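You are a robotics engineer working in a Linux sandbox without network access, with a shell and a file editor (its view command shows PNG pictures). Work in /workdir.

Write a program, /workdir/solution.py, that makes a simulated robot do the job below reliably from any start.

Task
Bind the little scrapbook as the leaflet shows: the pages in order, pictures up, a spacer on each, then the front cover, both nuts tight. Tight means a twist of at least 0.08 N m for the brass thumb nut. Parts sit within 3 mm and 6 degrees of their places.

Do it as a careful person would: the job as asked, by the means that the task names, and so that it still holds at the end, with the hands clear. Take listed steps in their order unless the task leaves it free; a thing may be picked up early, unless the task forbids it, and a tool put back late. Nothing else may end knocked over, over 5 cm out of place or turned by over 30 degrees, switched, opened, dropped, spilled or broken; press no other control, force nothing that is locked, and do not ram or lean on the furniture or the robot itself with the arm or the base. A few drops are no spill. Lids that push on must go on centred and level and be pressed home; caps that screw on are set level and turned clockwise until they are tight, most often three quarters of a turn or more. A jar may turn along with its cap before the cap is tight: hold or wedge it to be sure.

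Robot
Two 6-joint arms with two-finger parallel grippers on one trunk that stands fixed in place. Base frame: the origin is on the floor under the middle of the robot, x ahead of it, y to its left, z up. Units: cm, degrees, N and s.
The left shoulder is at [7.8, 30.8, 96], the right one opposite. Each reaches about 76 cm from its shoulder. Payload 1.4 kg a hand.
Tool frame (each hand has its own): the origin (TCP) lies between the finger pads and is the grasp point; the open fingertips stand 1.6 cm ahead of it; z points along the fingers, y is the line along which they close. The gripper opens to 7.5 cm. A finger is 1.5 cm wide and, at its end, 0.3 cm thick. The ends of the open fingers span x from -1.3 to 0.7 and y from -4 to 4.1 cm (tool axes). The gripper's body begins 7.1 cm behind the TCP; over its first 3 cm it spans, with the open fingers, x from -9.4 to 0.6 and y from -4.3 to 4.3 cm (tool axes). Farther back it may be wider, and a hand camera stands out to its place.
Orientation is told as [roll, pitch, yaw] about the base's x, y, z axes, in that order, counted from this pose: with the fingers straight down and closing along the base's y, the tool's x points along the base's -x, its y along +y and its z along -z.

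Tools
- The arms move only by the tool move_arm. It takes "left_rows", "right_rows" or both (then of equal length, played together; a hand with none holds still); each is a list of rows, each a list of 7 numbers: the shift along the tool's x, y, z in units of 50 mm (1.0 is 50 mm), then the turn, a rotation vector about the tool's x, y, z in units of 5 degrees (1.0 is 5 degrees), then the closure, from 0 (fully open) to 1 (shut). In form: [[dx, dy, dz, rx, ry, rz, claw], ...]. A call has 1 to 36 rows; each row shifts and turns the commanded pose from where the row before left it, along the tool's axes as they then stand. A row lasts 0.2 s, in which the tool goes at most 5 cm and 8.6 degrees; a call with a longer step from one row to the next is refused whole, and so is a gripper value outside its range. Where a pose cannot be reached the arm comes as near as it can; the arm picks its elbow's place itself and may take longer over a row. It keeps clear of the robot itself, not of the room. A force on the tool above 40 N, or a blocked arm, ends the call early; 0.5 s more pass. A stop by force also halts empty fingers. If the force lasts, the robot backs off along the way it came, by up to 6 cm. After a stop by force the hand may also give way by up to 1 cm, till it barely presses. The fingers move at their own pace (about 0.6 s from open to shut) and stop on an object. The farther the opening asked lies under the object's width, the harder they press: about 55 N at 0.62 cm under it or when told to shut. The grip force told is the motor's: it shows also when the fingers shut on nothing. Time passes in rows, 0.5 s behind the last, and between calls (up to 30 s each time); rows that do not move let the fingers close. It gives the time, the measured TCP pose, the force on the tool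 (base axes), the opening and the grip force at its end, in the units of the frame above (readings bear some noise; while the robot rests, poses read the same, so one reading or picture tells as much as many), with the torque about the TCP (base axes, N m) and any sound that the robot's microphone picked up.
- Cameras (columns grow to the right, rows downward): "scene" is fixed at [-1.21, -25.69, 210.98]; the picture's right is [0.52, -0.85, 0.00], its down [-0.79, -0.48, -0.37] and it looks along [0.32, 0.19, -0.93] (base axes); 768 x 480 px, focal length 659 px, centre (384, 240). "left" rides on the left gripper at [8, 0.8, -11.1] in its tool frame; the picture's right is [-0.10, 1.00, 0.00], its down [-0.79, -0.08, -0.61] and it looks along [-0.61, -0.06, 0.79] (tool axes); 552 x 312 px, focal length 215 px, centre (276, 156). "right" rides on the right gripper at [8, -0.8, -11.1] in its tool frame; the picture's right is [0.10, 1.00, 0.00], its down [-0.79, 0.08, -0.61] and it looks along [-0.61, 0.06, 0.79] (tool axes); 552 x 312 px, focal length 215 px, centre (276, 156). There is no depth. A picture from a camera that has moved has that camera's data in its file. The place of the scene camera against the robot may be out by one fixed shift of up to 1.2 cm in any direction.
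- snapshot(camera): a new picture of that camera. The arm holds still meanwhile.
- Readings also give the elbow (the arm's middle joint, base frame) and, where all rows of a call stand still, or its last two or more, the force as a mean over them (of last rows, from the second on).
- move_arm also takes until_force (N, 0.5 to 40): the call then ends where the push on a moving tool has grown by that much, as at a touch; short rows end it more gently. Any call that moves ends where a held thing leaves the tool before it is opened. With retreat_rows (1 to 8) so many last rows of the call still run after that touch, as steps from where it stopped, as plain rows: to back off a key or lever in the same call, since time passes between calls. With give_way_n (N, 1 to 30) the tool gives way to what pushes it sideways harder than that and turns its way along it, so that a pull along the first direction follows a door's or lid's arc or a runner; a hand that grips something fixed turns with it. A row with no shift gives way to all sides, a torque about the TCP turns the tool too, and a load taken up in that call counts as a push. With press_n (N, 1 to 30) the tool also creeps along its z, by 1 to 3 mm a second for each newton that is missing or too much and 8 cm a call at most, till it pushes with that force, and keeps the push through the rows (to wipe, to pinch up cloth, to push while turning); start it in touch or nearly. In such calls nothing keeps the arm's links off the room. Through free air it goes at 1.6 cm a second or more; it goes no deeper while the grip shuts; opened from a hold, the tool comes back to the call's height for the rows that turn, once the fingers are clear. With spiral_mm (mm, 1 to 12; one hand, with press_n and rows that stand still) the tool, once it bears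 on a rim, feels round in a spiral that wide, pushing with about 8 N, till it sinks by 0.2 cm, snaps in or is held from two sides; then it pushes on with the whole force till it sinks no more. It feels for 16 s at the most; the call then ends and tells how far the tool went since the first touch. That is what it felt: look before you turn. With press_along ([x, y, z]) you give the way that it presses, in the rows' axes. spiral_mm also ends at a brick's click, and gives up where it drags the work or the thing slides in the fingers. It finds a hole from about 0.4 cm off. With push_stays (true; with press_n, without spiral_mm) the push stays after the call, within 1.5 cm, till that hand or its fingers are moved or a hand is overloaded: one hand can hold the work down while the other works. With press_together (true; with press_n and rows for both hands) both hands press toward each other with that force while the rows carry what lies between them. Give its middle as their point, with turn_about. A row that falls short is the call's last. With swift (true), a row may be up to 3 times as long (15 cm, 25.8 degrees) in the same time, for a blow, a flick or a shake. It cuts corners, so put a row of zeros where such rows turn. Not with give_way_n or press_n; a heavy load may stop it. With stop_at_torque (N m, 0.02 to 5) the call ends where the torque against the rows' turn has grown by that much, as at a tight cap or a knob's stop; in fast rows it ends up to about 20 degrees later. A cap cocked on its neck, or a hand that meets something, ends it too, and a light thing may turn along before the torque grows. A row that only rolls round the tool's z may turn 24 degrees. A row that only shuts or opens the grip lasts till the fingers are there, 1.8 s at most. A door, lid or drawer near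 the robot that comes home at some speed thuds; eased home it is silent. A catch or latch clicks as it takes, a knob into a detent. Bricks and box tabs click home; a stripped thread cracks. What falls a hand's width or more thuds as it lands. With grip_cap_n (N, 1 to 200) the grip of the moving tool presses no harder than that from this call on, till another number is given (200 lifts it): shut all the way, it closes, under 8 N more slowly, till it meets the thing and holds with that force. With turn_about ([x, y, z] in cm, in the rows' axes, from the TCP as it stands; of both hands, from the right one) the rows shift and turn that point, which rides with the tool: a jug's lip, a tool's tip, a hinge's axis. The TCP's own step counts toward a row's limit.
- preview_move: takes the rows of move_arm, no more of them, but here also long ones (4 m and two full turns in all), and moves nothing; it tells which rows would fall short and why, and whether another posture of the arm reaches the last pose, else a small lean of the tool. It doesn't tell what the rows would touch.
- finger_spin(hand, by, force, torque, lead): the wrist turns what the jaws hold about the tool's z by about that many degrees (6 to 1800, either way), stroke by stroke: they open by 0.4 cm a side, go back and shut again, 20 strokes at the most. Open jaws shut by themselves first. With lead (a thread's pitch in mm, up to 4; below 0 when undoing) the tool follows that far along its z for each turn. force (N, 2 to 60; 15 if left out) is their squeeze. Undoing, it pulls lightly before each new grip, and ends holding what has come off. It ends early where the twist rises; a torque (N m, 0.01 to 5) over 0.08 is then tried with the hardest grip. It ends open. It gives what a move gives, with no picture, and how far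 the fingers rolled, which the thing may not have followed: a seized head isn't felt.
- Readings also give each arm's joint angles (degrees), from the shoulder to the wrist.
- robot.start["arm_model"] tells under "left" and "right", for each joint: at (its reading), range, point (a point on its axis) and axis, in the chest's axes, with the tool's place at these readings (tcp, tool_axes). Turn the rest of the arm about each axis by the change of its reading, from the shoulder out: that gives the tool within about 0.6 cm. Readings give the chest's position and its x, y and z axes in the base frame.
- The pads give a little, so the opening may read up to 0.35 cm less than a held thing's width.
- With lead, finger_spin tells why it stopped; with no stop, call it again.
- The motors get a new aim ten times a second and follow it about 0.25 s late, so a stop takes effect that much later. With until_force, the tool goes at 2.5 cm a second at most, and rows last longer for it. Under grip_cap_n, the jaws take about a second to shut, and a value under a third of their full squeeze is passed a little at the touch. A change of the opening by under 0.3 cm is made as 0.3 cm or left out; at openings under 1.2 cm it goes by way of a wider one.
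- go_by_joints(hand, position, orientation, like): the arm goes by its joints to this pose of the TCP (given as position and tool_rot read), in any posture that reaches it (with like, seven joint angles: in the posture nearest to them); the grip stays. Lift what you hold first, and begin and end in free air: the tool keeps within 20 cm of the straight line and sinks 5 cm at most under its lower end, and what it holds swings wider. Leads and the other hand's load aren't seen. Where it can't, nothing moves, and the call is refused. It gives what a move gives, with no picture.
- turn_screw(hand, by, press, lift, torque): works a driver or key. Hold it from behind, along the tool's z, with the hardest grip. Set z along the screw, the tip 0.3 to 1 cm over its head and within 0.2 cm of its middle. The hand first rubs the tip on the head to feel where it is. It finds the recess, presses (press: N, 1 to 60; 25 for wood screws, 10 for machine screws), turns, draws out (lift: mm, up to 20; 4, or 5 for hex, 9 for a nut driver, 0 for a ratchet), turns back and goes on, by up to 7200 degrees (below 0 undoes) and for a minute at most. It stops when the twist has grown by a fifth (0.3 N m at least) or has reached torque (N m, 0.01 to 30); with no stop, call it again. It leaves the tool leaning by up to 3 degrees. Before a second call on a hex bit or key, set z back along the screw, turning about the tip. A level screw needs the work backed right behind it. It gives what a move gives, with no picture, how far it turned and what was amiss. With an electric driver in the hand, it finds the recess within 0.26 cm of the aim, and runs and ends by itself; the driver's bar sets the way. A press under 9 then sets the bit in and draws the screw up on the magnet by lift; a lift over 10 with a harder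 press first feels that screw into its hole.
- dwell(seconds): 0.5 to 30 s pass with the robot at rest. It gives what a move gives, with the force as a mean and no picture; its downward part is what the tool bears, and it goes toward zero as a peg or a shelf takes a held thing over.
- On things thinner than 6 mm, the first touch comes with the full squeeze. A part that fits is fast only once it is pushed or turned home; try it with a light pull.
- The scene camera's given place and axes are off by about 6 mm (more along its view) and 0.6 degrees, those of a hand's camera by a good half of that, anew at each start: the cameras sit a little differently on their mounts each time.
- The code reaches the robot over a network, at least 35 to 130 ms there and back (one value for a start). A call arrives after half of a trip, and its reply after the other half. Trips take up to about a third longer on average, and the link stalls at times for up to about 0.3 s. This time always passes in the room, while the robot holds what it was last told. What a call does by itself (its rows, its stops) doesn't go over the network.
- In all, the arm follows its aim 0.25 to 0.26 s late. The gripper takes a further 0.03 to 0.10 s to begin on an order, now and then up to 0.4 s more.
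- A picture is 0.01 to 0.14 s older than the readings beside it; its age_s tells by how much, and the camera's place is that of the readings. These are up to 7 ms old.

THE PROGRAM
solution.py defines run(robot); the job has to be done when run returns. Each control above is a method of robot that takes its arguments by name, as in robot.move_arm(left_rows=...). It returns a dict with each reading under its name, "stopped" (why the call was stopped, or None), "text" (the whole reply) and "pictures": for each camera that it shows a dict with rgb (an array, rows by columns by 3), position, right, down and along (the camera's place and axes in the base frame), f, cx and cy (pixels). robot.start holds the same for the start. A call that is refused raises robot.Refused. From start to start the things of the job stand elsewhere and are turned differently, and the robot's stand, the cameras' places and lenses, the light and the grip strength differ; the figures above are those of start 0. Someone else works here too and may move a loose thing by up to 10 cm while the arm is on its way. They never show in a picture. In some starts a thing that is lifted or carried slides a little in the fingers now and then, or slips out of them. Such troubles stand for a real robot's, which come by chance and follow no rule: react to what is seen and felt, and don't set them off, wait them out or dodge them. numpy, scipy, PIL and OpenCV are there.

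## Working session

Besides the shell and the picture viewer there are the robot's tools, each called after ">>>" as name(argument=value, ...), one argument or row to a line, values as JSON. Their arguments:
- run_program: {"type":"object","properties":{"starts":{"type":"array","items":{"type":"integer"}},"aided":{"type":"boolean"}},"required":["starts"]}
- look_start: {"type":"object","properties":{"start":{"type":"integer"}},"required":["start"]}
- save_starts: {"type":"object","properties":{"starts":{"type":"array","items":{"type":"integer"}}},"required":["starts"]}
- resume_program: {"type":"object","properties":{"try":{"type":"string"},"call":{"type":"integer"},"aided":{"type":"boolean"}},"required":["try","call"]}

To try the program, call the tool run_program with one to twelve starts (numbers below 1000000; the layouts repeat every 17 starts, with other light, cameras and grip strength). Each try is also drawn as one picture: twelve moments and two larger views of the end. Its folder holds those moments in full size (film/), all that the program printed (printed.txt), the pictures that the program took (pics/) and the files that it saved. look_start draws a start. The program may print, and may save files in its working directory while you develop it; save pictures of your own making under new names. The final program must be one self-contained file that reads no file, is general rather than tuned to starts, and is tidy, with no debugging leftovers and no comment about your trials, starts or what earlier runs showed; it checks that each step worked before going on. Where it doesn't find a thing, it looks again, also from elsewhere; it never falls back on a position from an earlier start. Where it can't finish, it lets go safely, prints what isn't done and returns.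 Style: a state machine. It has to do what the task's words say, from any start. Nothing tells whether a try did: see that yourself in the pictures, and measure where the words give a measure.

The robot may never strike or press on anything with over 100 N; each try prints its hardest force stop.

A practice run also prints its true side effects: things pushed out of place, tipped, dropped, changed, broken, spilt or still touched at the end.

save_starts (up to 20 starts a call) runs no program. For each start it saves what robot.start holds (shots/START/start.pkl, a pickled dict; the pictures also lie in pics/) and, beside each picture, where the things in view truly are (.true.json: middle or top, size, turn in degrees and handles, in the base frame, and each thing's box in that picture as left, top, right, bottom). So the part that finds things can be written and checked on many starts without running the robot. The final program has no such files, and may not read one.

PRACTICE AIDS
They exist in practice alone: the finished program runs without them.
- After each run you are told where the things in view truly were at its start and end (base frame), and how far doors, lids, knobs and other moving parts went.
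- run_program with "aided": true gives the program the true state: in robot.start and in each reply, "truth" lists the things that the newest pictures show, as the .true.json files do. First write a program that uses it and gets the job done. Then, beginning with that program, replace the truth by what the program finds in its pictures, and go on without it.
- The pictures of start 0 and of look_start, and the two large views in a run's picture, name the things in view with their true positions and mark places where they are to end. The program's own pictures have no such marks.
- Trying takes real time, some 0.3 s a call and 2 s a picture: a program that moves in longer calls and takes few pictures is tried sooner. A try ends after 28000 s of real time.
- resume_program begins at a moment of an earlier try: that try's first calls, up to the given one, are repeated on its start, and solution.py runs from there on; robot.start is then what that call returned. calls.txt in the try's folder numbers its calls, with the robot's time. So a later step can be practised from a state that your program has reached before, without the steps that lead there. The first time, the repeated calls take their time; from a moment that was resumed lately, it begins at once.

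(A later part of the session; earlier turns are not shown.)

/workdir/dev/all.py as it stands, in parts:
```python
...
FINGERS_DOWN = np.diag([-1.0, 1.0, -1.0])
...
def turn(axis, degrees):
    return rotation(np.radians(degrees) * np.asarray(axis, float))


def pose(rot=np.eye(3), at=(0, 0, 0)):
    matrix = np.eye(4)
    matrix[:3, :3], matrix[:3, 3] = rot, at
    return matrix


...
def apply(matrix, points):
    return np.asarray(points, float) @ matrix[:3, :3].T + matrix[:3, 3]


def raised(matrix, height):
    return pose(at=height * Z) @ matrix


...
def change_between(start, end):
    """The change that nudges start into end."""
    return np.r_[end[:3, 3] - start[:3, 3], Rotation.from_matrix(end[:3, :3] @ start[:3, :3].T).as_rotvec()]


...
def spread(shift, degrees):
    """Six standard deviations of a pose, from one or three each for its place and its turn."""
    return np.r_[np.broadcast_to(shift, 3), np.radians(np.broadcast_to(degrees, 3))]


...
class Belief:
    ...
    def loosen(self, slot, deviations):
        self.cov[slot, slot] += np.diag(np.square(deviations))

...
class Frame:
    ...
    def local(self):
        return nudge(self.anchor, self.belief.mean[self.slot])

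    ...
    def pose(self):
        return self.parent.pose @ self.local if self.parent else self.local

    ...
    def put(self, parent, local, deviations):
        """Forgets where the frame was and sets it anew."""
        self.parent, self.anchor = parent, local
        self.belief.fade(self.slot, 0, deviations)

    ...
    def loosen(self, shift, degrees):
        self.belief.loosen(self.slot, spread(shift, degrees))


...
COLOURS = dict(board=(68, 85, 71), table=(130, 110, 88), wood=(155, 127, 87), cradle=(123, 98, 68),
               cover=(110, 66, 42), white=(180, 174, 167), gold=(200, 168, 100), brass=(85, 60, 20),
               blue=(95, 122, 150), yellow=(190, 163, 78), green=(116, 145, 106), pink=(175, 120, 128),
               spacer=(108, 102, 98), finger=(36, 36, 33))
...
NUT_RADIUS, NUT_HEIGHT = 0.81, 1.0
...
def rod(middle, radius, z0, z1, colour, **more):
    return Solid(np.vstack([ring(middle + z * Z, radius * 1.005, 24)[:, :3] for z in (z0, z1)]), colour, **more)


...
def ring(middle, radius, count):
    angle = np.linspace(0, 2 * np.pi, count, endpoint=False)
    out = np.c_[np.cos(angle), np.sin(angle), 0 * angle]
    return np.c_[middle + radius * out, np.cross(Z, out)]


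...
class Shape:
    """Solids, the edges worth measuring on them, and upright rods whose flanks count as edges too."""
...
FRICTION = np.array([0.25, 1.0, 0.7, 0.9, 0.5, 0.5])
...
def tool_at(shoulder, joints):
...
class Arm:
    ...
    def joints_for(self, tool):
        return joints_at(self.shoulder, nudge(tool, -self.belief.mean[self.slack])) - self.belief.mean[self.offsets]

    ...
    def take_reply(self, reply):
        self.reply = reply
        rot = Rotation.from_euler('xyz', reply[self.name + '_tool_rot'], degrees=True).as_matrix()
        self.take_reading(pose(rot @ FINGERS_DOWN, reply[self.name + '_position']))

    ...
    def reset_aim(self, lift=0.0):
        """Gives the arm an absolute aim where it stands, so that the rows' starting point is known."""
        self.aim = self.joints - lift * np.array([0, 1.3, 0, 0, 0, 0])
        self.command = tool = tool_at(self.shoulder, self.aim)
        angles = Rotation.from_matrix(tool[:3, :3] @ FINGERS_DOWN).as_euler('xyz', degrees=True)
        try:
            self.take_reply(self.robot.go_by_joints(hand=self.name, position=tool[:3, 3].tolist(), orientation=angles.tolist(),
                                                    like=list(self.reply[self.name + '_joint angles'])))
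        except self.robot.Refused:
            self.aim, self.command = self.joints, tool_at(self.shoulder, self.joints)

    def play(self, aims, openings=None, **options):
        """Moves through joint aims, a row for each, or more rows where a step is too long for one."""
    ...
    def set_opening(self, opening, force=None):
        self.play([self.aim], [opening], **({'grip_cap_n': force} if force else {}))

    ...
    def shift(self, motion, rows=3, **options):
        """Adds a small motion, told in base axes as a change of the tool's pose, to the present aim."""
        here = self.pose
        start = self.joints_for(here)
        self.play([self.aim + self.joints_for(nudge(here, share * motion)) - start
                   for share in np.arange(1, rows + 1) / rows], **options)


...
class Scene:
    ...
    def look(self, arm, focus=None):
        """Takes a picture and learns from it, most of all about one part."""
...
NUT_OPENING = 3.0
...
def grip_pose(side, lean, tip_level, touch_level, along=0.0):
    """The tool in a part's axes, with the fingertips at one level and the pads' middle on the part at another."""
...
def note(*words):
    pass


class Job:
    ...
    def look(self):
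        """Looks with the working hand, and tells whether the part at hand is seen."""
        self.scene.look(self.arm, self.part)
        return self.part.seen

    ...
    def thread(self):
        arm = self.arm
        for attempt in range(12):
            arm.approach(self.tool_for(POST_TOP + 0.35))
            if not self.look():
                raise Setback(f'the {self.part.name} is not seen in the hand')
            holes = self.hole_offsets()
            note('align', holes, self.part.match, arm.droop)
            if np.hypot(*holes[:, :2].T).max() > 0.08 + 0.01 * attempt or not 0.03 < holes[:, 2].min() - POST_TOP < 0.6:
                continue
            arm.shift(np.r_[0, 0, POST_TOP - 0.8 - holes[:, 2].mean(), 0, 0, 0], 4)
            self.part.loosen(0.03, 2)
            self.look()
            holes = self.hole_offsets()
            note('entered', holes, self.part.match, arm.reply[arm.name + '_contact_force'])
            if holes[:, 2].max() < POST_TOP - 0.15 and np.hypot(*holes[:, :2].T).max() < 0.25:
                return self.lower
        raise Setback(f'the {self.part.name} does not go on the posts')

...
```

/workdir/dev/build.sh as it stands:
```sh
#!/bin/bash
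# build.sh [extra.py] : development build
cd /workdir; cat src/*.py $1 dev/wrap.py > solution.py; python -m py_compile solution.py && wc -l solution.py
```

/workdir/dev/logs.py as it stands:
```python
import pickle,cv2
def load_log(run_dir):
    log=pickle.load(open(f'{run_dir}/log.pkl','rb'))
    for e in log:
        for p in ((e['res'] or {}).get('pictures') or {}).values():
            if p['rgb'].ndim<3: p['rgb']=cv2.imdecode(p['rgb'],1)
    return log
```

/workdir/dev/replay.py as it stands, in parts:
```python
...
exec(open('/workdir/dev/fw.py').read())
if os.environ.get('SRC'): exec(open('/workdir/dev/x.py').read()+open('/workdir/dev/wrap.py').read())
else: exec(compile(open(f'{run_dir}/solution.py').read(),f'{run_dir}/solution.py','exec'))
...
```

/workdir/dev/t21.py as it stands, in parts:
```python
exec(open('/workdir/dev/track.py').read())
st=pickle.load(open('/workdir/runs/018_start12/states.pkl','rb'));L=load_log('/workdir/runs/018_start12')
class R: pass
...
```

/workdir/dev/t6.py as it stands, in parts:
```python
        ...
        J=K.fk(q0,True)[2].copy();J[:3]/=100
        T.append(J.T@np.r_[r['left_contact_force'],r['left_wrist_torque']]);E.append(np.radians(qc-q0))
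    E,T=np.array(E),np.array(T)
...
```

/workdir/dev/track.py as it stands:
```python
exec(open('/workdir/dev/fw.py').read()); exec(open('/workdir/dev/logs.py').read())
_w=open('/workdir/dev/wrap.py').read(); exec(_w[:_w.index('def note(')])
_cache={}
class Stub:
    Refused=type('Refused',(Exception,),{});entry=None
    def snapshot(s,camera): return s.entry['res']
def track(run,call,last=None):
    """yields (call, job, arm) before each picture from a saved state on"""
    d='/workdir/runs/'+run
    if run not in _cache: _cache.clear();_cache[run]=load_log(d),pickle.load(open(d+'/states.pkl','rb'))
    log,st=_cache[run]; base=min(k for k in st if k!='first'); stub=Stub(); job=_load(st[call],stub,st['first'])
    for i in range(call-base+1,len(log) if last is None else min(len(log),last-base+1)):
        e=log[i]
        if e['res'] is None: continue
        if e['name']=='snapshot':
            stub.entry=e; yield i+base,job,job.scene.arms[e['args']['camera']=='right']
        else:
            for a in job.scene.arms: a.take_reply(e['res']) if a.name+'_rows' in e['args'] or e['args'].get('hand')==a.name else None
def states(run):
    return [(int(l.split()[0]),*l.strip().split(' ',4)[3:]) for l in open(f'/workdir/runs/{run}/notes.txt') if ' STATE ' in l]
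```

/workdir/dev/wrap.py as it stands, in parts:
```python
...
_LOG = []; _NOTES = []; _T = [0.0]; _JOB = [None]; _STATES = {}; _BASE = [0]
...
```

```bash
cd /workdir
cat > dev/x.py <<'EOF'
RESUME = ('018_start12', 419)
def F(arm): return np.r_[arm.reply[arm.name + '_contact_force'], arm.reply[arm.name + '_wrist_torque']]
def truth(job):
    things = _LOG[-1]['res'].get('truth') or []
    if isinstance(things, dict): things = things['things']
    nut = [t for t in things if 'nut' in t['name']]
    nut = max(nut, key=lambda t: t['centre'][2]) if nut else None
    back = [(t['centre'], t['yaw'], t['tilt']) for t in things if 'back' in t['name']]
    return nut and ('T', nut['centre'], nut['yaw'], nut['tilt'], back)
def glide(arm, tools, **options):
    goals = np.array([arm.joints] + [arm.joints_for(tool) for tool in tools])
    ways = np.clip(np.diff(goals, axis=0) / 0.15, -1, 1)
    arm.play(list(goals[1:] + arm.droop + ways * FRICTION), **options)
    return goals[-1]
def resync(arm, aim):
    arm.aim = aim; arm.command = tool = tool_at(arm.shoulder, aim)
    angles = Rotation.from_matrix(tool[:3, :3] @ FINGERS_DOWN).as_euler('xyz', degrees=True); before = arm.pose
    arm.take_reply(arm.robot.go_by_joints(hand=arm.name, position=tool[:3, 3].tolist(), orientation=angles.tolist(), like=list(arm.reply[arm.name + '_joint angles'])))
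    note('resync', change_between(before, arm.pose)[:3])
def extra(arm): return [l for l in arm.reply['text'].split('\n') if not l.startswith(('left_', 'right_', 'time', 'chest', 'right joints'))]
def experiment(job):
    scene = job.scene; arm = scene.arms[1]; post = job.post; first, last = job.first, job.last
    nut = [p for p in scene.parts if p.name == 'nut' and p.bound][0]
    nut.shape = Shape(COLOURS['brass'], [rod(np.zeros(3), NUT_RADIUS, 0.05, NUT_HEIGHT, COLOURS['brass'], shade=np.nan)], [ring(NUT_HEIGHT * Z, NUT_RADIUS, 24)], thickness=NUT_HEIGHT)
    nut.shape.round = True
    height = 2.95
    def tool_for(side, h): return scene.book.pose @ pose(turn(Z, side), post + h * Z) @ grip_pose(0, job.lean, 0.25, 0.65)
    nut.frame.put(scene.book, pose(at=post + height * Z), spread((0.02, 0.02, 0.2), (0.5, 0.5, 0)))
    arm.droop = np.array([-0.2, -0.3, 0.2, -0.3, 0.2, 0.1]); resync(arm, arm.joints + arm.droop)
    at = first
    for stroke, force in enumerate([15, 15, 15, 15, 15, 15, 15, 25, 25, 35, 45, 200]):
        for attempt in range(3):
            sides = np.linspace(at, first, int(abs(first - at) / 7) + 2)[1:]
            if at == first: sides = np.r_[first - 7, first - 14, first - 21, first - 28, first - 21, first - 14, first - 7, first]
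            goal = glide(arm, [tool_for(s, height + 0.3 * min(1, (first - s) / 28)) for s in sides]); at = first
            arm.droop = np.clip(arm.droop + 0.6 * (goal - arm.joints), -2, 2)
            nut.frame.loosen((0, 0, 0.04), 0); scene.look(arm)
            miss = change_between(tool_for(first, height), arm.pose)
            note('back', miss[:3], nut.frame.local[:3, 3] - post, nut.match, arm.droop, truth(job))
            if np.hypot(*miss[:2]) < 0.15 and abs(miss[2]) < 0.2: break
        if nut.seen: height = nut.frame.local[2, 3]
        job.height = height; note('STATE', 'ready', stroke)
        arm.set_opening(0, force); note('shut', force, arm.width, arm.reply['right_finger_force'], F(arm))
        centre = apply(scene.book.pose, post); here = arm.pose
        about = lambda a: pose(at=centre - 0.7 * Z) @ pose(turn(Z, -a)) @ pose(at=-centre) @ here
        for half in np.array_split(np.linspace(0, first - last, 21)[1:], 4):
            glide(arm, [about(a) for a in half]); note('turn', change_between(raised(about(half[-1]), 0.7), arm.pose)[:3], np.degrees(change_between(about(half[-1]), arm.pose)[5]), F(arm), arm.width, extra(arm))
        arm.play([arm.joints + arm.droop]); arm.set_opening(NUT_OPENING); resync(arm, arm.aim); at = last
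    arm.shift(np.r_[0, 0, 3, 0, 0, 0], 4); scene.look(arm); note('up', truth(job))
EOF
dev/build.sh dev/x.py
```

```text
1476 solution.py
```

>>> resume_program(
  try="018_start12",
  call=419,
  aided=true,
)

```text
start 12: the program ran to its end; ended at 711 s after 78 calls; force stops 0; side effects: none; picture: runs/019_start12/film.png
truly, at the start (base frame, cm): blue scrapbook page middle [32.0, 20.0, 75.7], turned -90.0 degrees; grey spacer strip middle [31.5, -8.5, 75.5], turned -90.0 degrees; yellow scrapbook page middle [41.2, 34.5, 75.7], turned -90.0 degrees; grey spacer strip middle [31.5, -14.0, 75.5], turned -90.0 degrees; green scrapbook page middle [41.2, 20.0, 75.7], turned -90.0 degrees; grey spacer strip middle [31.5, -19.5, 75.5], turned -90.0 degrees; pink scrapbook page middle [32.0, 34.5, 75.7], turned -90.0 degrees; grey spacer strip middle [31.5, -25.0, 75.5], turned -90.0 degrees; scrapbook front middle [41.2, -11.6, 75.6], turned -90.0 degrees; brass thumb nut middle [41.2, -22.5, 74.9], turned -90.0 degrees; brass thumb nut middle [42.7, -30.7, 74.9], turned -43.0 degrees; scrapbook back middle [39.5, 4.9, 77.1], turned -90.0 degrees; green craft board middle [37.0, 5.0, 74.6], turned -90.0 degrees
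truly, at the end (base frame, cm): blue scrapbook page middle [39.6, 5.0, 76.0], turned -89.0 degrees; grey spacer strip middle [39.5, 9.7, 76.1], turned -89.0 degrees; yellow scrapbook page middle [39.5, 5.0, 76.5], turned -90.0 degrees; grey spacer strip middle [39.5, 9.8, 76.6], turned -88.0 degrees; green scrapbook page middle [39.5, 5.0, 77.0], turned -90.0 degrees; grey spacer strip middle [39.5, 9.7, 77.1], turned -90.0 degrees; pink scrapbook page middle [39.4, 5.1, 77.6], turned -90.0 degrees; grey spacer strip middle [39.5, 9.8, 77.7], turned 91.0 degrees; scrapbook front middle [39.5, 5.0, 78.0], turned -89.0 degrees; brass thumb nut middle [41.2, -22.5, 74.9], turned -90.0 degrees; brass thumb nut middle [37.7, 9.7, 78.8], turned 57.0 degrees; scrapbook back middle [39.5, 5.0, 77.1], turned -89.0 degrees; green craft board middle [37.0, 5.0, 74.6], turned -90.0 degrees; scrapbook leaflet middle [70.7, 3.9, 86.8], turned -79.0 degrees; orange t-shirt middle [51.1, 63.7, 77.3], its own corners (two of the hem, then the upper outer ends) [[43.8, 63.7, 73.6], [51.0, 65.1, 73.6], [56.4, 54.4, 73.6], [46.2, 72.1, 73.6]], the middle of its top edge [59.0, 62.8, 74.2], 19% lying open
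out(a) for a in half]); note('turn', change_between(raised(about(half[-1]), 0.7), arm.pose)[:3], np.degrees(change_between(about(half[-1]), arm.pose)[5]), F(arm), arm.width, extra(arm))
    ~~~~~^^^^^^^^^^^^^^^^^^^^^^^^^^^^^^^
  File "solution.py", line 1372, in glide
    arm.play(list(goals[1:] + arm.droop + ways * FRICTION), **options)
    ~~~~~~~~^^^^^^^^^^^^^^^^^^^^^^^^^^^^^^^^^^^^^^^^^^^^^^^^^^^^^^^^^^
  File "solution.py", line 728, in play
    raise Setback(f"the {self.name} arm stopped: {self.reply['stopped'] or 'out of reach'}")
<run_path>.Setback: the right arm stopped: out of reach

real 328 sim 710.8 calls 79 todo 0 setbacks 0
```

```bash
cd /workdir && cat runs/019_start12/notes.txt | cut -c1-200 | grep -v STATE
```

```text
420 588s resync [0.04 0.10 0.15]
422 591s back [0.21 0.05 0.09] [-0.00 0.00 2.99] 0.67 [-0.16 -0.52 0.77 -0.71 0.16 -0.07] ('T', [37.8, 9.7, 78.9], -51.0, 0, [([39.5, 5.0, 77.1], -91.0, 0)])
424 594s back [0.17 -0.05 -0.01] [0.00 0.00 2.99] 0.62 [-0.08 -0.44 0.65 -0.57 0.06 -0.09] ('T', [37.8, 9.7, 78.9], -51.0, 0, [([39.5, 5.0, 77.1], -91.0, 0)])
426 596s back [0.12 -0.13 0.03] [0.00 0.00 3.00] 0.75 [-0.02 -0.50 0.83 -0.89 -0.01 -0.18] ('T', [37.8, 9.7, 78.9], -51.0, 0, [([39.5, 5.0, 77.1], -91.0, 0)])
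427 599s shut 15 1.54 13.40 [-0.20 -1.00 1.10 0.02 -0.02 -0.01]
428 600s turn [-0.08 0.09 0.05] -0.15 [1.80 1.80 2.90 -0.03 0.04 0.02] 1.54 []
429 602s turn [-0.13 0.05 0.00] 0.19 [-2.10 -1.40 1.90 0.03 0.02 0.04] 1.54 []
430 604s turn [-0.16 0.02 -0.05] -0.00 [-1.70 -3.70 0.90 0.12 -0.02 0.07] 1.54 []
431 605s turn [-0.18 -0.02 -0.02] 0.08 [-1.70 -3.50 3.10 -0.04 -0.01 0.03] 1.54 []
434 608s resync [-0.03 -0.10 -0.19]
436 612s back [-0.08 0.02 -0.17] [-0.00 0.00 2.99] 0.75 [-0.12 -0.30 0.27 -0.32 0.11 -0.03] ('T', [37.8, 9.7, 78.9], 169.0, 0, [([39.5, 5.0, 77.1], -91.0, 0)])
437 615s shut 15 1.57 13.20 [-2.00 -2.00 0.00 0.03 -0.05 0.01]
438 616s turn [0.02 -0.00 0.03] -0.18 [0.70 -0.50 1.70 -0.06 0.02 0.04] 1.57 []
439 618s turn [-0.10 -0.04 -0.02] 0.08 [0.60 0.00 1.80 0.01 -0.02 0.03] 1.57 []
440 620s turn [-0.15 -0.12 -0.07] -0.25 [-3.60 -4.70 2.10 0.06 -0.01 0.05] 1.57 []
441 621s turn [-0.18 -0.15 -0.09] -0.19 [-3.60 -5.10 -0.20 0.07 -0.01 0.06] 1.57 []
444 624s resync [-0.05 0.05 0.01]
446 629s back [-0.09 0.08 -0.04] [-0.00 0.00 2.99] 0.58 [-0.15 -0.36 0.41 -0.41 -0.02 -0.02] ('T', [37.8, 9.7, 78.9], 29.0, 0, [([39.5, 5.0, 77.1], -91.0, 0)])
447 631s shut 15 1.57 13.80 [-0.40 0.90 0.30 -0.01 -0.03 -0.03]
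448 633s turn [-0.04 -0.00 0.03] -0.21 [1.90 1.90 3.10 -0.01 0.02 0.03] 1.56 []
449 634s turn [-0.14 -0.07 -0.07] 0.09 [-2.30 -1.60 2.70 0.05 0.02 0.04] 1.56 []
450 636s turn [-0.12 -0.11 -0.07] 0.15 [-1.30 -0.60 2.90 0.02 0.01 0.10] 1.55 []
451 638s turn [-0.04 -0.23 -0.06] -0.09 [0.10 0.40 1.70 0.03 -0.03 0.03] 1.55 []
454 640s resync [-0.00 0.00 -0.00]
456 645s back [0.08 0.10 -0.05] [-0.00 0.00 2.96] 0.62 [-0.17 -0.42 0.55 -0.42 -0.06 -0.07] ('T', [37.8, 9.7, 78.8], -102.0, 0, [([39.5, 5.0, 77.1], -91.0, 0)])
457 647s shut 15 1.56 13.10 [0.10 1.00 2.50 -0.05 0.03 -0.04]
458 649s turn [-0.06 0.01 0.00] 0.07 [0.30 0.80 0.80 -0.04 -0.02 0.04] 1.56 []
459 651s turn [-0.13 -0.06 -0.09] -0.11 [-2.60 -4.20 2.20 0.09 -0.03 0.01] 1.56 []
460 652s turn [-0.26 -0.00 -0.11] -0.14 [-3.60 -2.90 2.20 0.05 -0.01 0.06] 1.56 []
461 654s turn [-0.20 -0.04 -0.09] -0.12 [-3.90 -3.90 0.70 0.07 -0.05 0.02] 1.56 []
464 656s resync [0.00 0.00 0.00]
466 661s back [0.04 -0.22 -0.00] [-0.00 0.00 2.96] 0.58 [-0.11 -0.12 0.08 -0.20 0.03 -0.04] ('T', [37.8, 9.7, 78.8], 117.0, 0, [([39.5, 5.0, 77.1], -91.0, 0)])
468 664s back [0.22 0.04 -0.13] [-0.00 0.00 2.96] 0.58 [-0.05 -0.42 0.57 -0.45 -0.03 -0.09] ('T', [37.8, 9.7, 78.8], 117.0, 0, [([39.5, 5.0, 77.1], -91.0, 0)])
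470 667s back [0.24 -0.04 -0.05] [-0.01 0.00 2.91] 0.75 [-0.05 -0.78 1.14 -0.89 0.03 -0.18] ('T', [37.8, 9.7, 78.8], 117.0, 0, [([39.5, 5.0, 77.1], -91.0, 0)])
471 669s shut 15 1.57 13.40 [0.00 1.10 2.40 -0.03 -0.09 -0.01]
472 671s turn [-0.12 0.05 -0.01] -0.04 [-0.60 -0.50 1.20 -0.02 0.00 0.03] 1.57 []
473 672s turn [-0.01 0.08 -0.06] 0.07 [-2.10 -1.80 2.90 0.01 -0.02 0.15] 1.55 []
474 674s turn [0.35 -0.03 -0.04] 0.26 [-1.60 -1.40 1.40 0.09 -0.03 0.11] 1.54 []
475 676s turn [0.46 -0.62 -0.04] -0.33 [-0.60 -2.10 2.50 0.01 -0.01 0.01] 1.37 []
478 679s resync [-0.02 0.04 0.03]
480 684s back [0.09 0.13 -0.01] [-0.01 0.00 2.88] 0.71 [-0.14 -0.40 0.46 -0.30 0.15 -0.04] ('T', [37.7, 9.6, 78.8], 60.0, 0, [([39.5, 4.9, 77.1], -90.0, 0)])
482 686s back [0.14 -0.05 0.03] [-0.01 0.00 2.87] 0.62 [-0.14 -0.34 0.40 -0.25 0.25 0.06] ('T', [37.7, 9.6, 78.8], 60.0, 0, [([39.5, 4.9, 77.1], -90.0, 0)])
483 688s shut 15 1.56 12.60 [-0.50 -0.60 0.60 -0.06 -0.02 -0.03]
484 690s turn [0.02 0.15 -0.10] -0.03 [-0.30 -1.00 1.40 -0.05 0.05 0.03] 1.56 []
485 692s turn [0.18 0.17 -0.13] 0.02 [-1.40 -3.00 2.00 0.04 -0.02 0.06] 1.55 []
486 693s turn [0.26 0.03 -0.26] 0.22 [-3.00 -4.80 2.30 0.06 0.02 0.10] 1.55 []
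487 695s turn [0.17 -0.30 -0.24] 0.16 [-1.90 -4.90 0.70 0.01 0.06 0.08] 1.55 []
490 698s resync [0.00 0.01 0.01]
492 702s back [0.00 -0.02 -0.07] [-0.01 0.00 2.87] 0.67 [-0.13 -0.59 0.85 -0.71 0.13 0.01] ('T', [37.8, 9.7, 78.8], 56.0, 0, [([39.5, 4.9, 77.1], -91.0, 0)])
493 705s shut 15 1.57 13.10 [-0.50 -1.00 0.50 -0.03 -0.05 0.01]
494 706s turn [0.13 0.41 0.06] 0.14 [1.60 2.50 3.00 -0.05 0.03 0.05] 1.57 []
495 708s turn [0.52 0.43 0.01] 0.04 [0.80 -0.30 2.60 0.03 0.00 0.08] 1.52 []
Traceback (most recent call last):
  File "solution.py", line 1466, in run
    globals().get('experiment', Job.run)(_JOB[0])
    ~~~~~~~~~~~~~~~~~~~~~~~~~~~~~~~~~~~~^^^^^^^^^
  File "solution.py", line 1406, in experiment
    glide(arm, [about(a) for a in half]); note('turn', change_between(raised(about(half[-1]), 0.7), arm.pose)[:3], np.degrees(change_between(about(half[-1]), arm.pose)[5]), F(arm), arm.width, extra(ar
    ~~~~~^^^^^^^^^^^^^^^^^^^^^^^^^^^^^^^
  File "solution.py", line 1372, in glide
    arm.play(list(goals[1:] + arm.droop + ways * FRICTION), **options)
    ~~~~~~~~^^^^^^^^^^^^^^^^^^^^^^^^^^^^^^^^^^^^^^^^^^^^^^^^^^^^^^^^^^
  File "solution.py", line 728, in play
    raise Setback(f"the {self.name} arm stopped: {self.reply['stopped'] or 'out of reach'}")
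<run_path>.Setback: the right arm stopped: out of reach
```

```bash
cd /workdir && python - <<'EOF'
exec(open('/workdir/dev/logs.py').read())
L=load_log('/workdir/runs/019_start12')
for c in (496,): print(c, L[c-419]['args'],L[c-419]['res']['text'][-1200:],'\n')
EOF
```

```text
496 {'right_rows': [[0.002, 0.03, 0.002, 0.37, -0.037, 1.311, 1.0], [-0.025, -0.016, 0.007, 0.385, -0.038, 1.374, 1.0], [-0.011, 0.005, 0.004, 0.377, -0.036, 1.348, 1.0], [-0.011, 0.005, 0.005, 0.377, -0.037, 1.347, 1.0], [-0.011, 0.005, 0.004, 0.377, -0.037, 1.347, 1.0]]} time_s: 710.0
left_position: [31.73, 36.7, 94.41]
left_tool_rot: [-0.6, -13.9, 0.7]
left_contact_force: [0.1, 0.3, 0.6]
left_wrist_torque: [0.0, -0.01, -0.01]
left_width: 7.48
left_finger_force: 0.1
left_joint angles: [-14.8, -3.9, 0.0, 115.7, 54.8, 86.1, -13.8]
left_elbow: [6.21, 30.09, 122.29]
right_position: [38.56, 10.95, 80.56]
right_tool_rot: [4.5, -19.7, -10.6]
right_contact_force: [0.6, 0.0, 1.3]
right_wrist_torque: [0.0, -0.01, -0.03]
right_width: 0.0
right_finger_force: 38.9
right_joint angles: [52.3, 57.1, 0.0, 59.3, 50.3, 105.2, 60.3]
right_elbow: [20.82, -10.89, 110.31]
right joints allow a turn about the tool's z of: [50.0, -180.0]
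chest position: [0.0, -0.01, 95.99]
chest axes: [[1.0, 0.0, 0.0], [0.0, 1.0, 0.0], [0.0, 0.0, 1.0]]
stopped in row 5 (right hand): the held thing left the tool; the commanded pose is now the measured one 
```

```bash
cd /workdir && python - <<'EOF'
exec(open('/workdir/dev/logs.py').read())
L=load_log('/workdir/runs/019_start12')
t=L[492-419]['res']['truth']; t=t['things'] if isinstance(t,dict) else t
for x in t:
    if 'nut' in x['name'] or 'back' in x['name']: print(x)
s=open('/workdir/dev/x.py').read()
s=s.replace("('018_start12', 419)","('019_start12', 492)")
i=s.index("    height = 2.95");
s=s[:i]+'''    height = 2.82
    def tool_for(side, h): return scene.book.pose @ pose(turn(Z, side), post + h * Z) @ grip_pose(0, job.lean, 0.25, 0.65)
    for stroke, force in enumerate([20, 25, 30, 40, 50, 200, 200]):
        for attempt in range(3):
            sides = np.r_[first - 21, first - 28, first - 21, first - 14, first - 7, first]
            goal = glide(arm, [tool_for(s, height + 0.3 * min(1, (first - s) / 28)) for s in sides]); at = first
            arm.droop = np.clip(arm.droop + 0.6 * (goal - arm.joints), -2, 2)
            scene.look(arm)
            miss = change_between(tool_for(first, height), arm.pose)
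            note('back', miss[:3], nut.match, truth(job))
            if np.hypot(*miss[:2]) < 0.15 and abs(miss[2]) < 0.2: break
        job.height = height; note('STATE', 'ready', stroke)
        arm.set_opening(0, force); note('shut', force, arm.width, arm.reply['right_finger_force'], F(arm))
        centre = apply(scene.book.pose, post); here = arm.pose
        about = lambda a: pose(at=centre - 0.7 * Z) @ pose(turn(Z, -a)) @ pose(at=-centre) @ here
        try:
          for half in np.array_split(np.linspace(0, 32, 9)[1:], 4):
            glide(arm, [about(a) for a in half]); note('turn', change_between(raised(about(half[-1]), 0.7), arm.pose)[:3], np.degrees(change_between(about(half[-1]), arm.pose)[5]), F(arm), arm.width, extra(arm))
          scene.look(arm); note('held', truth(job))
        except Setback as s: note(s)
        arm.play([arm.joints + arm.droop]); arm.set_opening(NUT_OPENING); resync(arm, arm.aim)
    arm.shift(np.r_[0, 0, 3, 0, 0, 0], 4); scene.look(arm); note('up', truth(job))
'''
open('/workdir/dev/x.py','w').write(s)
EOF
dev/build.sh dev/x.py
```

```text
{'name': 'brass thumb nut', 'centre': [41.2, -22.5, 74.9], 'size': [1.6, 1.6, 1.0], 'yaw': -90.0, 'tilt': 0, 'foot_top_z': [74.4, 75.4]}
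{'name': 'brass thumb nut', 'centre': [37.8, 9.7, 78.8], 'size': [1.6, 1.6, 1.0], 'yaw': 56.0, 'tilt': 0, 'foot_top_z': [78.3, 79.3]}
{'name': 'scrapbook back', 'centre': [39.5, 4.9, 77.1], 'size': [11.5, 5.8, 3.5], 'yaw': -91.0, 'tilt': 0, 'foot_top_z': [75.4, 78.9]}
1474 solution.py
```

>>> resume_program(
  try="019_start12",
  call=492,
  aided=true,
)

```text
start 12: the program ran to its end; ended at 798 s after 85 calls; force stops 0; side effects: none; picture: runs/020_start12/film.png
truly, at the start (base frame, cm): blue scrapbook page middle [32.0, 20.0, 75.7], turned -90.0 degrees; grey spacer strip middle [31.5, -8.5, 75.5], turned -90.0 degrees; yellow scrapbook page middle [41.2, 34.5, 75.7], turned -90.0 degrees; grey spacer strip middle [31.5, -14.0, 75.5], turned -90.0 degrees; green scrapbook page middle [41.2, 20.0, 75.7], turned -90.0 degrees; grey spacer strip middle [31.5, -19.5, 75.5], turned -90.0 degrees; pink scrapbook page middle [32.0, 34.5, 75.7], turned -90.0 degrees; grey spacer strip middle [31.5, -25.0, 75.5], turned -90.0 degrees; scrapbook front middle [41.2, -11.6, 75.6], turned -90.0 degrees; brass thumb nut middle [41.2, -22.5, 74.9], turned -90.0 degrees; brass thumb nut middle [42.7, -30.7, 74.9], turned -43.0 degrees; scrapbook back middle [39.5, 4.9, 77.1], turned -90.0 degrees; green craft board middle [37.0, 5.0, 74.6], turned -90.0 degrees
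truly, at the end (base frame, cm): blue scrapbook page middle [39.5, 4.9, 76.0], turned -91.0 degrees; grey spacer strip middle [39.6, 9.6, 76.1], turned -91.0 degrees; yellow scrapbook page middle [39.4, 4.9, 76.5], turned -91.0 degrees; grey spacer strip middle [39.7, 9.7, 76.6], turned -89.0 degrees; green scrapbook page middle [39.4, 5.0, 77.0], turned -91.0 degrees; grey spacer strip middle [39.7, 9.7, 77.1], turned -91.0 degrees; pink scrapbook page middle [39.4, 5.0, 77.6], turned -92.0 degrees; grey spacer strip middle [39.7, 9.7, 77.7], turned 88.0 degrees; scrapbook front middle [39.6, 4.8, 78.0], turned -90.0 degrees; brass thumb nut middle [41.2, -22.5, 74.9], turned -90.0 degrees; brass thumb nut middle [37.8, 9.7, 78.8], turned 46.0 degrees; scrapbook back middle [39.5, 4.9, 77.1], turned -90.0 degrees; green craft board middle [37.0, 5.0, 74.6], turned -90.0 degrees; scrapbook leaflet middle [70.7, 3.9, 86.8], turned -79.0 degrees; orange t-shirt middle [51.1, 63.7, 77.3], its own corners (two of the hem, then the upper outer ends) [[43.8, 63.7, 73.6], [51.0, 65.1, 73.6], [56.4, 54.4, 73.6], [46.2, 72.1, 73.6]], the middle of its top edge [59.0, 62.8, 74.2], 19% lying open
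real 345 sim 798.1 calls 86 todo 0 setbacks 0
```

```bash
cd /workdir && cat runs/020_start12/notes.txt | cut -c1-200 | grep -v -e STATE -e resync
```

```text
494 705s back [0.19 -0.04 0.04] 0.62 ('T', [37.8, 9.7, 78.8], 56.0, 0, [([39.5, 4.9, 77.1], -91.0, 0)])
496 708s back [0.17 0.06 0.00] 0.75 ('T', [37.8, 9.7, 78.8], 56.0, 0, [([39.5, 4.9, 77.1], -91.0, 0)])
498 710s back [0.18 -0.06 -0.00] 0.62 ('T', [37.8, 9.7, 78.8], 56.0, 0, [([39.5, 4.9, 77.1], -91.0, 0)])
499 712s shut 20 1.56 18.20 [0.40 2.40 2.50 -0.04 -0.02 0.00]
500 713s turn [-0.07 0.09 -0.06] -0.03 [0.50 0.20 1.60 0.00 0.00 0.04] 1.54 []
501 714s turn [-0.02 0.18 -0.01] 0.37 [2.20 3.10 2.00 0.00 0.09 0.17] 1.54 []
502 715s turn [-0.07 0.23 0.01] 0.48 [2.10 2.90 3.10 -0.07 0.07 0.15] 1.54 []
503 716s turn [0.02 0.35 0.01] 0.59 [2.10 2.90 3.10 0.00 0.07 0.09] 1.56 []
504 716s held ('T', [37.8, 9.7, 78.8], 52.0, 0, [([39.5, 4.9, 77.1], -91.0, 0)])
509 723s back [-0.10 -0.08 -0.09] 0.67 ('T', [37.8, 9.7, 78.8], 52.0, 0, [([39.5, 4.9, 77.1], -91.0, 0)])
510 725s shut 25 1.55 22.50 [-0.20 -0.90 0.10 -0.01 0.01 0.02]
511 726s turn [0.00 0.02 0.03] 0.60 [0.00 0.50 0.40 -0.01 0.05 0.14] 1.54 []
512 727s turn [-0.01 0.15 0.10] 0.46 [2.80 3.00 2.70 -0.05 0.10 0.12] 1.54 []
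513 728s turn [0.02 0.19 0.09] 0.69 [2.50 2.90 2.70 -0.07 0.10 0.20] 1.54 []
514 729s turn [0.09 0.18 0.09] 0.72 [2.60 1.10 2.00 -0.04 0.06 0.14] 1.54 []
515 729s held ('T', [37.8, 9.7, 78.8], 45.0, 0, [([39.5, 4.9, 77.1], -91.0, 0)])
520 736s back [-0.10 0.11 0.03] 0.58 ('T', [37.8, 9.7, 78.8], 46.0, 0, [([39.6, 4.9, 77.1], -90.0, 0)])
521 737s shut 30 1.52 29.60 [-1.30 -1.10 0.10 0.03 0.00 0.00]
522 738s turn [0.10 0.05 0.06] 0.61 [0.90 0.60 0.80 -0.03 0.03 0.15] 1.54 []
523 739s turn [-0.01 0.22 -0.01] -0.01 [0.40 0.10 1.60 -0.01 0.01 0.11] 1.54 []
524 740s turn [0.14 0.17 0.03] 0.22 [2.30 2.70 2.20 -0.08 0.05 0.15] 1.51 []
525 741s turn [0.06 0.23 -0.04] 1.00 [-0.80 -1.00 1.60 -0.02 0.04 0.24] 1.52 []
526 741s held ('T', [37.8, 9.7, 78.8], 45.0, 0, [([39.5, 5.0, 77.1], -91.0, 0)])
531 748s back [0.09 0.11 0.00] 0.67 ('T', [37.8, 9.7, 78.8], 46.0, 0, [([39.5, 5.0, 77.1], -91.0, 0)])
532 750s shut 40 1.51 39.00 [-1.70 -1.70 0.80 -0.01 -0.01 0.03]
533 751s turn [0.04 0.05 0.04] 0.96 [3.30 3.00 2.20 -0.04 0.04 0.25] 1.54 []
534 752s turn [0.10 0.07 0.04] 0.28 [2.20 2.90 3.00 -0.10 0.04 0.07] 1.52 []
535 753s turn [0.03 0.12 -0.01] 0.55 [-0.50 1.00 0.60 0.00 0.02 0.14] 1.50 []
536 754s turn [0.04 0.12 -0.06] 1.44 [-0.60 -1.90 0.70 -0.02 -0.03 0.27] 1.51 []
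537 754s held ('T', [37.8, 9.7, 78.8], 45.0, 0, [([39.5, 5.0, 77.1], -91.0, 0)])
542 761s back [0.01 0.08 -0.08] 0.62 ('T', [37.8, 9.7, 78.8], 46.0, 0, [([39.6, 4.9, 77.1], -90.0, 0)])
543 762s shut 50 1.51 50.10 [-2.00 -2.70 0.70 0.06 -0.05 -0.06]
544 763s turn [0.09 0.13 0.05] 1.51 [3.30 2.90 2.30 0.01 -0.02 0.25] 1.52 []
545 764s turn [0.14 0.16 0.04] 0.81 [3.50 2.00 2.90 -0.03 -0.01 0.15] 1.51 []
546 765s turn [0.12 0.20 0.01] 1.02 [-0.90 -0.70 0.50 -0.05 -0.03 0.21] 1.49 []
547 766s turn [0.13 0.29 0.02] 1.65 [0.10 -0.60 2.90 0.00 -0.06 0.34] 1.50 []
548 766s held ('T', [37.8, 9.7, 78.8], 45.0, 0, [([39.5, 4.9, 77.1], -91.0, 0)])
553 773s back [0.06 0.10 -0.03] 0.71 ('T', [37.8, 9.7, 78.8], 46.0, 0, [([39.5, 4.9, 77.1], -90.0, 0)])
554 774s shut 200 1.50 50.30 [-0.40 -0.40 -0.60 0.00 0.00 0.00]
555 775s turn [0.05 0.02 -0.00] 1.37 [-0.80 -0.70 0.90 0.05 -0.01 0.27] 1.52 []
556 776s turn [0.05 0.11 0.00] 0.71 [2.00 1.50 1.60 -0.03 -0.06 0.15] 1.51 []
557 777s turn [0.12 0.17 -0.01] 0.70 [0.60 -0.10 2.50 -0.03 -0.01 0.19] 1.49 []
558 778s turn [0.04 0.30 0.05] 1.84 [3.10 2.50 2.10 -0.04 0.00 0.35] 1.50 []
559 778s held ('T', [37.8, 9.7, 78.8], 45.0, 0, [([39.5, 4.9, 77.1], -91.0, 0)])
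564 785s back [0.14 0.06 0.05] 0.62 ('T', [37.8, 9.7, 78.8], 46.0, 0, [([39.5, 4.9, 77.1], -90.0, 0)])
566 788s back [0.11 -0.01 -0.04] 0.79 ('T', [37.8, 9.7, 78.8], 46.0, 0, [([39.5, 4.9, 77.1], -90.0, 0)])
567 789s shut 200 1.50 50.10 [-2.40 -2.20 0.60 0.01 -0.01 0.00]
568 790s turn [0.05 0.05 -0.01] 1.45 [3.20 2.00 1.30 -0.02 0.03 0.30] 1.52 []
569 791s turn [0.04 0.17 0.02] 0.41 [1.60 1.80 2.80 0.01 -0.05 0.16] 1.51 []
570 792s turn [0.03 0.29 0.01] 0.71 [2.10 2.60 3.60 -0.03 -0.01 0.18] 1.49 []
571 793s turn [0.11 0.28 -0.00] 1.74 [2.60 1.60 0.60 0.04 -0.01 0.37] 1.50 []
572 793s held ('T', [37.8, 9.7, 78.8], 45.0, 0, [([39.5, 4.9, 77.1], -91.0, 0)])
577 798s up ('T', [37.8, 9.7, 78.8], 46.0, 0, [([39.5, 4.9, 77.1], -90.0, 0)])
```

```bash
cd /workdir
cat dev/t16.py; grep -n -e STATE -e align -e entered -e lifted -e above runs/014_start2/notes.txt | cut -c1-170 | sed -n 1,60p; nproc
```

```text
exec(open('/workdir/dev/track.py').read())
def trial(runs,shade,verbose=False):
  R=[];ent=[]
  for run in runs:
    for call,state,name in states(run):
      if state!='pick': continue
      first=None;n=0
      for c,job,arm in track(run,call):
        if job.part.bound: job.part=min([p for p in job.scene.parts if p.name==name and p.known and not p.bound],key=lambda part: np.linalg.norm(part.frame.local[:2, 3]))
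        sc,part=job.scene,job.part
        if n==0:
            for b in sc.bodies:
                for s in b.shape.solids:
                    if s.shade==0.55: s.shade=shade
        n+=1
        if arm.width>7 and first is not None: break
        if arm.width<7 and first is None:
            part.frame.loosen((.15,.03,.01),(.3,.3,2));sc.look(arm,part);part.frame.hand_to(arm);first=part.frame.local;part.loosen(.02,1);continue
        view=sc.look(arm,part)
        if first is None: continue
        st=sc.belief.state;tight=rel(inv(first)@part.frame.local);h=job.hole_offsets().mean(0)
        part.loosen(.3,5);m,cov=sc.fit(view,[part],3,sc.belief.mean.copy());loose=rel(inv(first)@part.frame.local);sc.belief.state=st
        R.append((name=='spacer',part.match or 0,*tight[[1,2,3]],*loose[[1,2,3]]))
        if h[2]<3.1 and np.hypot(*h[:2])<.4: ent.append(h[:2])
        if verbose: print(run,c,name,np.array(R[-1]),h)
  R=np.array(R,float)
  for k in (0,1): r=R[R[:,0]==k];print('   ','page' if k==0 else 'spac','match',r[:,1].mean().round(2),r[:,1].min().round(2),'tight',np.sqrt((r[:,2:5]**2).mean(0)),'loose',np.sqrt((r[:,5:]**2).mean(0)),end='')
  print(' ent',np.sqrt((np.array(ent)**2).mean(0)).round(3),flush=True)
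for EVEN_LIGHT,shade in eval(sys.argv[2]):
    print(EVEN_LIGHT,shade,end='');trial(sys.argv[1].split(','),shade,len(sys.argv)>3)
1:0 0s STATE start None
2:4 6s STATE survey None
7:13 26s STATE choose None
8:14 30s STATE pick blue page
13:27 46s lifted 5.59 [0.00 0.26 -0.32 0.36 0.53 -0.68] 0.99
14:27 46s STATE carry blue page
16:30 50s above [0.05 0.18 6.27 0.05 0.19 6.49] 0.96
18:30 50s STATE thread blue page
19:32 52s align [-0.24 -0.02 3.75 -0.25 -0.02 3.93] 0.97 [-0.05 -0.08 -0.80 0.69 -0.11 -0.12]
20:34 55s align [-0.08 0.11 3.73 -0.08 0.11 3.89] 0.97 [-0.11 -0.23 -0.64 0.49 0.02 0.03]
21:36 57s align [0.06 -0.09 4.03 0.05 -0.08 4.23] 0.97 [-0.10 -0.03 -0.86 0.77 0.05 0.02]
22:38 60s align [-0.05 0.08 3.64 -0.06 0.11 3.82] 0.97 [-0.12 -0.03 -1.17 1.07 0.05 -0.07]
23:40 62s align [-0.09 -0.08 4.04 -0.10 -0.08 4.24] 0.98 [-0.02 0.20 -1.32 1.11 -0.11 -0.09]
24:42 65s align [0.01 -0.03 3.93 0.00 -0.02 4.12] 0.98 [-0.02 0.25 -1.33 1.19 0.01 -0.07]
25:44 66s entered [-0.03 0.03 2.55 -0.04 0.05 2.71] 0.94 [1.7, -1.1, 0.3]
26:44 66s STATE lower blue page
29:50 73s STATE check_seat blue page
31:51 73s STATE choose blue page
32:52 78s STATE pick spacer
38:67 97s lifted 5.58 [0.00 0.27 -0.30 0.25 0.22 0.12] 0.89
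39:67 97s STATE carry spacer
41:71 108s above [0.12 -0.62 6.71 0.11 -0.68 6.93] 0.78
43:71 108s STATE thread spacer
44:73 110s align [0.16 -0.19 3.90 0.15 -0.21 4.11] 0.81 [-0.08 0.16 -0.97 0.75 -0.03 -0.06]
45:75 113s align [0.27 -0.02 4.04 0.27 -0.03 4.24] 0.83 [0.05 -0.03 -0.31 0.49 -0.11 -0.08]
46:77 115s align [0.09 -0.23 3.50 0.08 -0.23 3.69] 0.80 [0.07 -0.09 -0.68 0.85 -0.04 -0.07]
47:79 118s align [-0.14 -0.25 3.48 -0.14 -0.24 3.66] 0.75 [0.05 0.05 -1.43 1.28 0.03 -0.10]
48:81 120s align [-0.06 -0.11 4.02 -0.07 -0.12 4.20] 0.82 [0.08 0.10 -1.22 1.02 -0.09 -0.05]
49:83 122s align [0.09 0.12 4.15 0.08 0.14 4.36] 0.76 [0.03 0.26 -1.12 1.05 -0.20 -0.11]
50:85 125s align [0.01 -0.19 3.91 0.00 -0.20 4.09] 0.83 [0.09 0.45 -1.42 1.16 -0.30 -0.13]
51:87 127s align [0.05 -0.14 3.90 0.04 -0.14 4.10] 0.85 [0.13 0.57 -1.50 1.24 -0.30 -0.16]
52:89 130s align [-0.01 -0.04 3.98 -0.01 -0.04 4.17] 0.79 [0.08 0.41 -0.97 0.81 -0.19 -0.12]
53:91 131s entered [-0.08 -0.04 2.48 -0.09 -0.04 2.67] 0.75 [0.9, -0.3, 0.9]
54:91 131s STATE lower spacer
56:95 136s STATE check_seat spacer
58:96 136s STATE choose spacer
59:97 141s STATE pick yellow page
63:108 155s lifted 5.58 [-0.00 -0.01 -0.23 0.19 0.32 -0.11] 0.99
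64:108 155s STATE carry yellow page
66:111 160s above [-0.16 0.33 6.07 -0.16 0.32 6.24] 0.98
68:111 160s STATE thread yellow page
69:113 162s align [-0.17 0.09 3.81 -0.18 0.08 3.97] 0.99 [0.03 -0.23 -0.50 0.43 -0.20 -0.25]
70:115 165s align [0.11 0.02 4.02 0.11 0.02 4.22] 0.99 [-0.04 0.03 -0.86 0.80 -0.14 -0.22]
71:117 167s align [-0.04 -0.01 4.04 -0.04 -0.02 4.22] 0.98 [-0.03 0.08 -0.77 0.67 -0.05 -0.13]
72:119 169s entered [-0.06 0.05 2.61 -0.07 0.05 2.79] 0.95 [-0.5, 0.2, 2.8]
73:119 169s STATE lower yellow page
75:123 174s STATE check_seat yellow page
77:124 174s STATE choose yellow page
78:125 179s STATE pick spacer
83:138 195s lifted 5.58 [-0.00 0.16 -0.31 -0.05 0.49 -0.21] 0.96
84:138 195s STATE carry spacer
86:142 207s above [0.03 -0.63 6.56 0.03 -0.68 6.60] 0.84
88:142 207s STATE thread spacer
89:144 210s align [0.01 -0.28 3.58 0.01 -0.27 3.57] 0.84 [0.10 -0.28 -0.61 0.75 -0.13 -0.25]
90:146 212s align [-0.05 -0.19 3.76 -0.05 -0.21 3.75] 0.85 [0.05 -0.09 -0.94 0.85 0.05 -0.07]
91:148 215s align [0.03 0.08 4.28 0.03 0.09 4.29] 0.75 [0.03 -0.10 -0.33 0.38 0.06 -0.16]
92:150 217s align [0.22 0.32 3.94 0.22 0.31 3.98] 0.78 [0.03 -0.02 -0.14 0.40 -0.07 -0.11]
93:152 220s align [-0.07 -0.08 3.93 -0.07 -0.09 3.92] 0.83 [0.04 -0.10 0.18 0.08 -0.09 -0.05]
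94:154 222s entered [-0.09 -0.07 3.26 -0.09 -0.08 3.25] 0.89 [0.3, 0.4, 5.7]
95:154 222s STATE lower spacer
2
```

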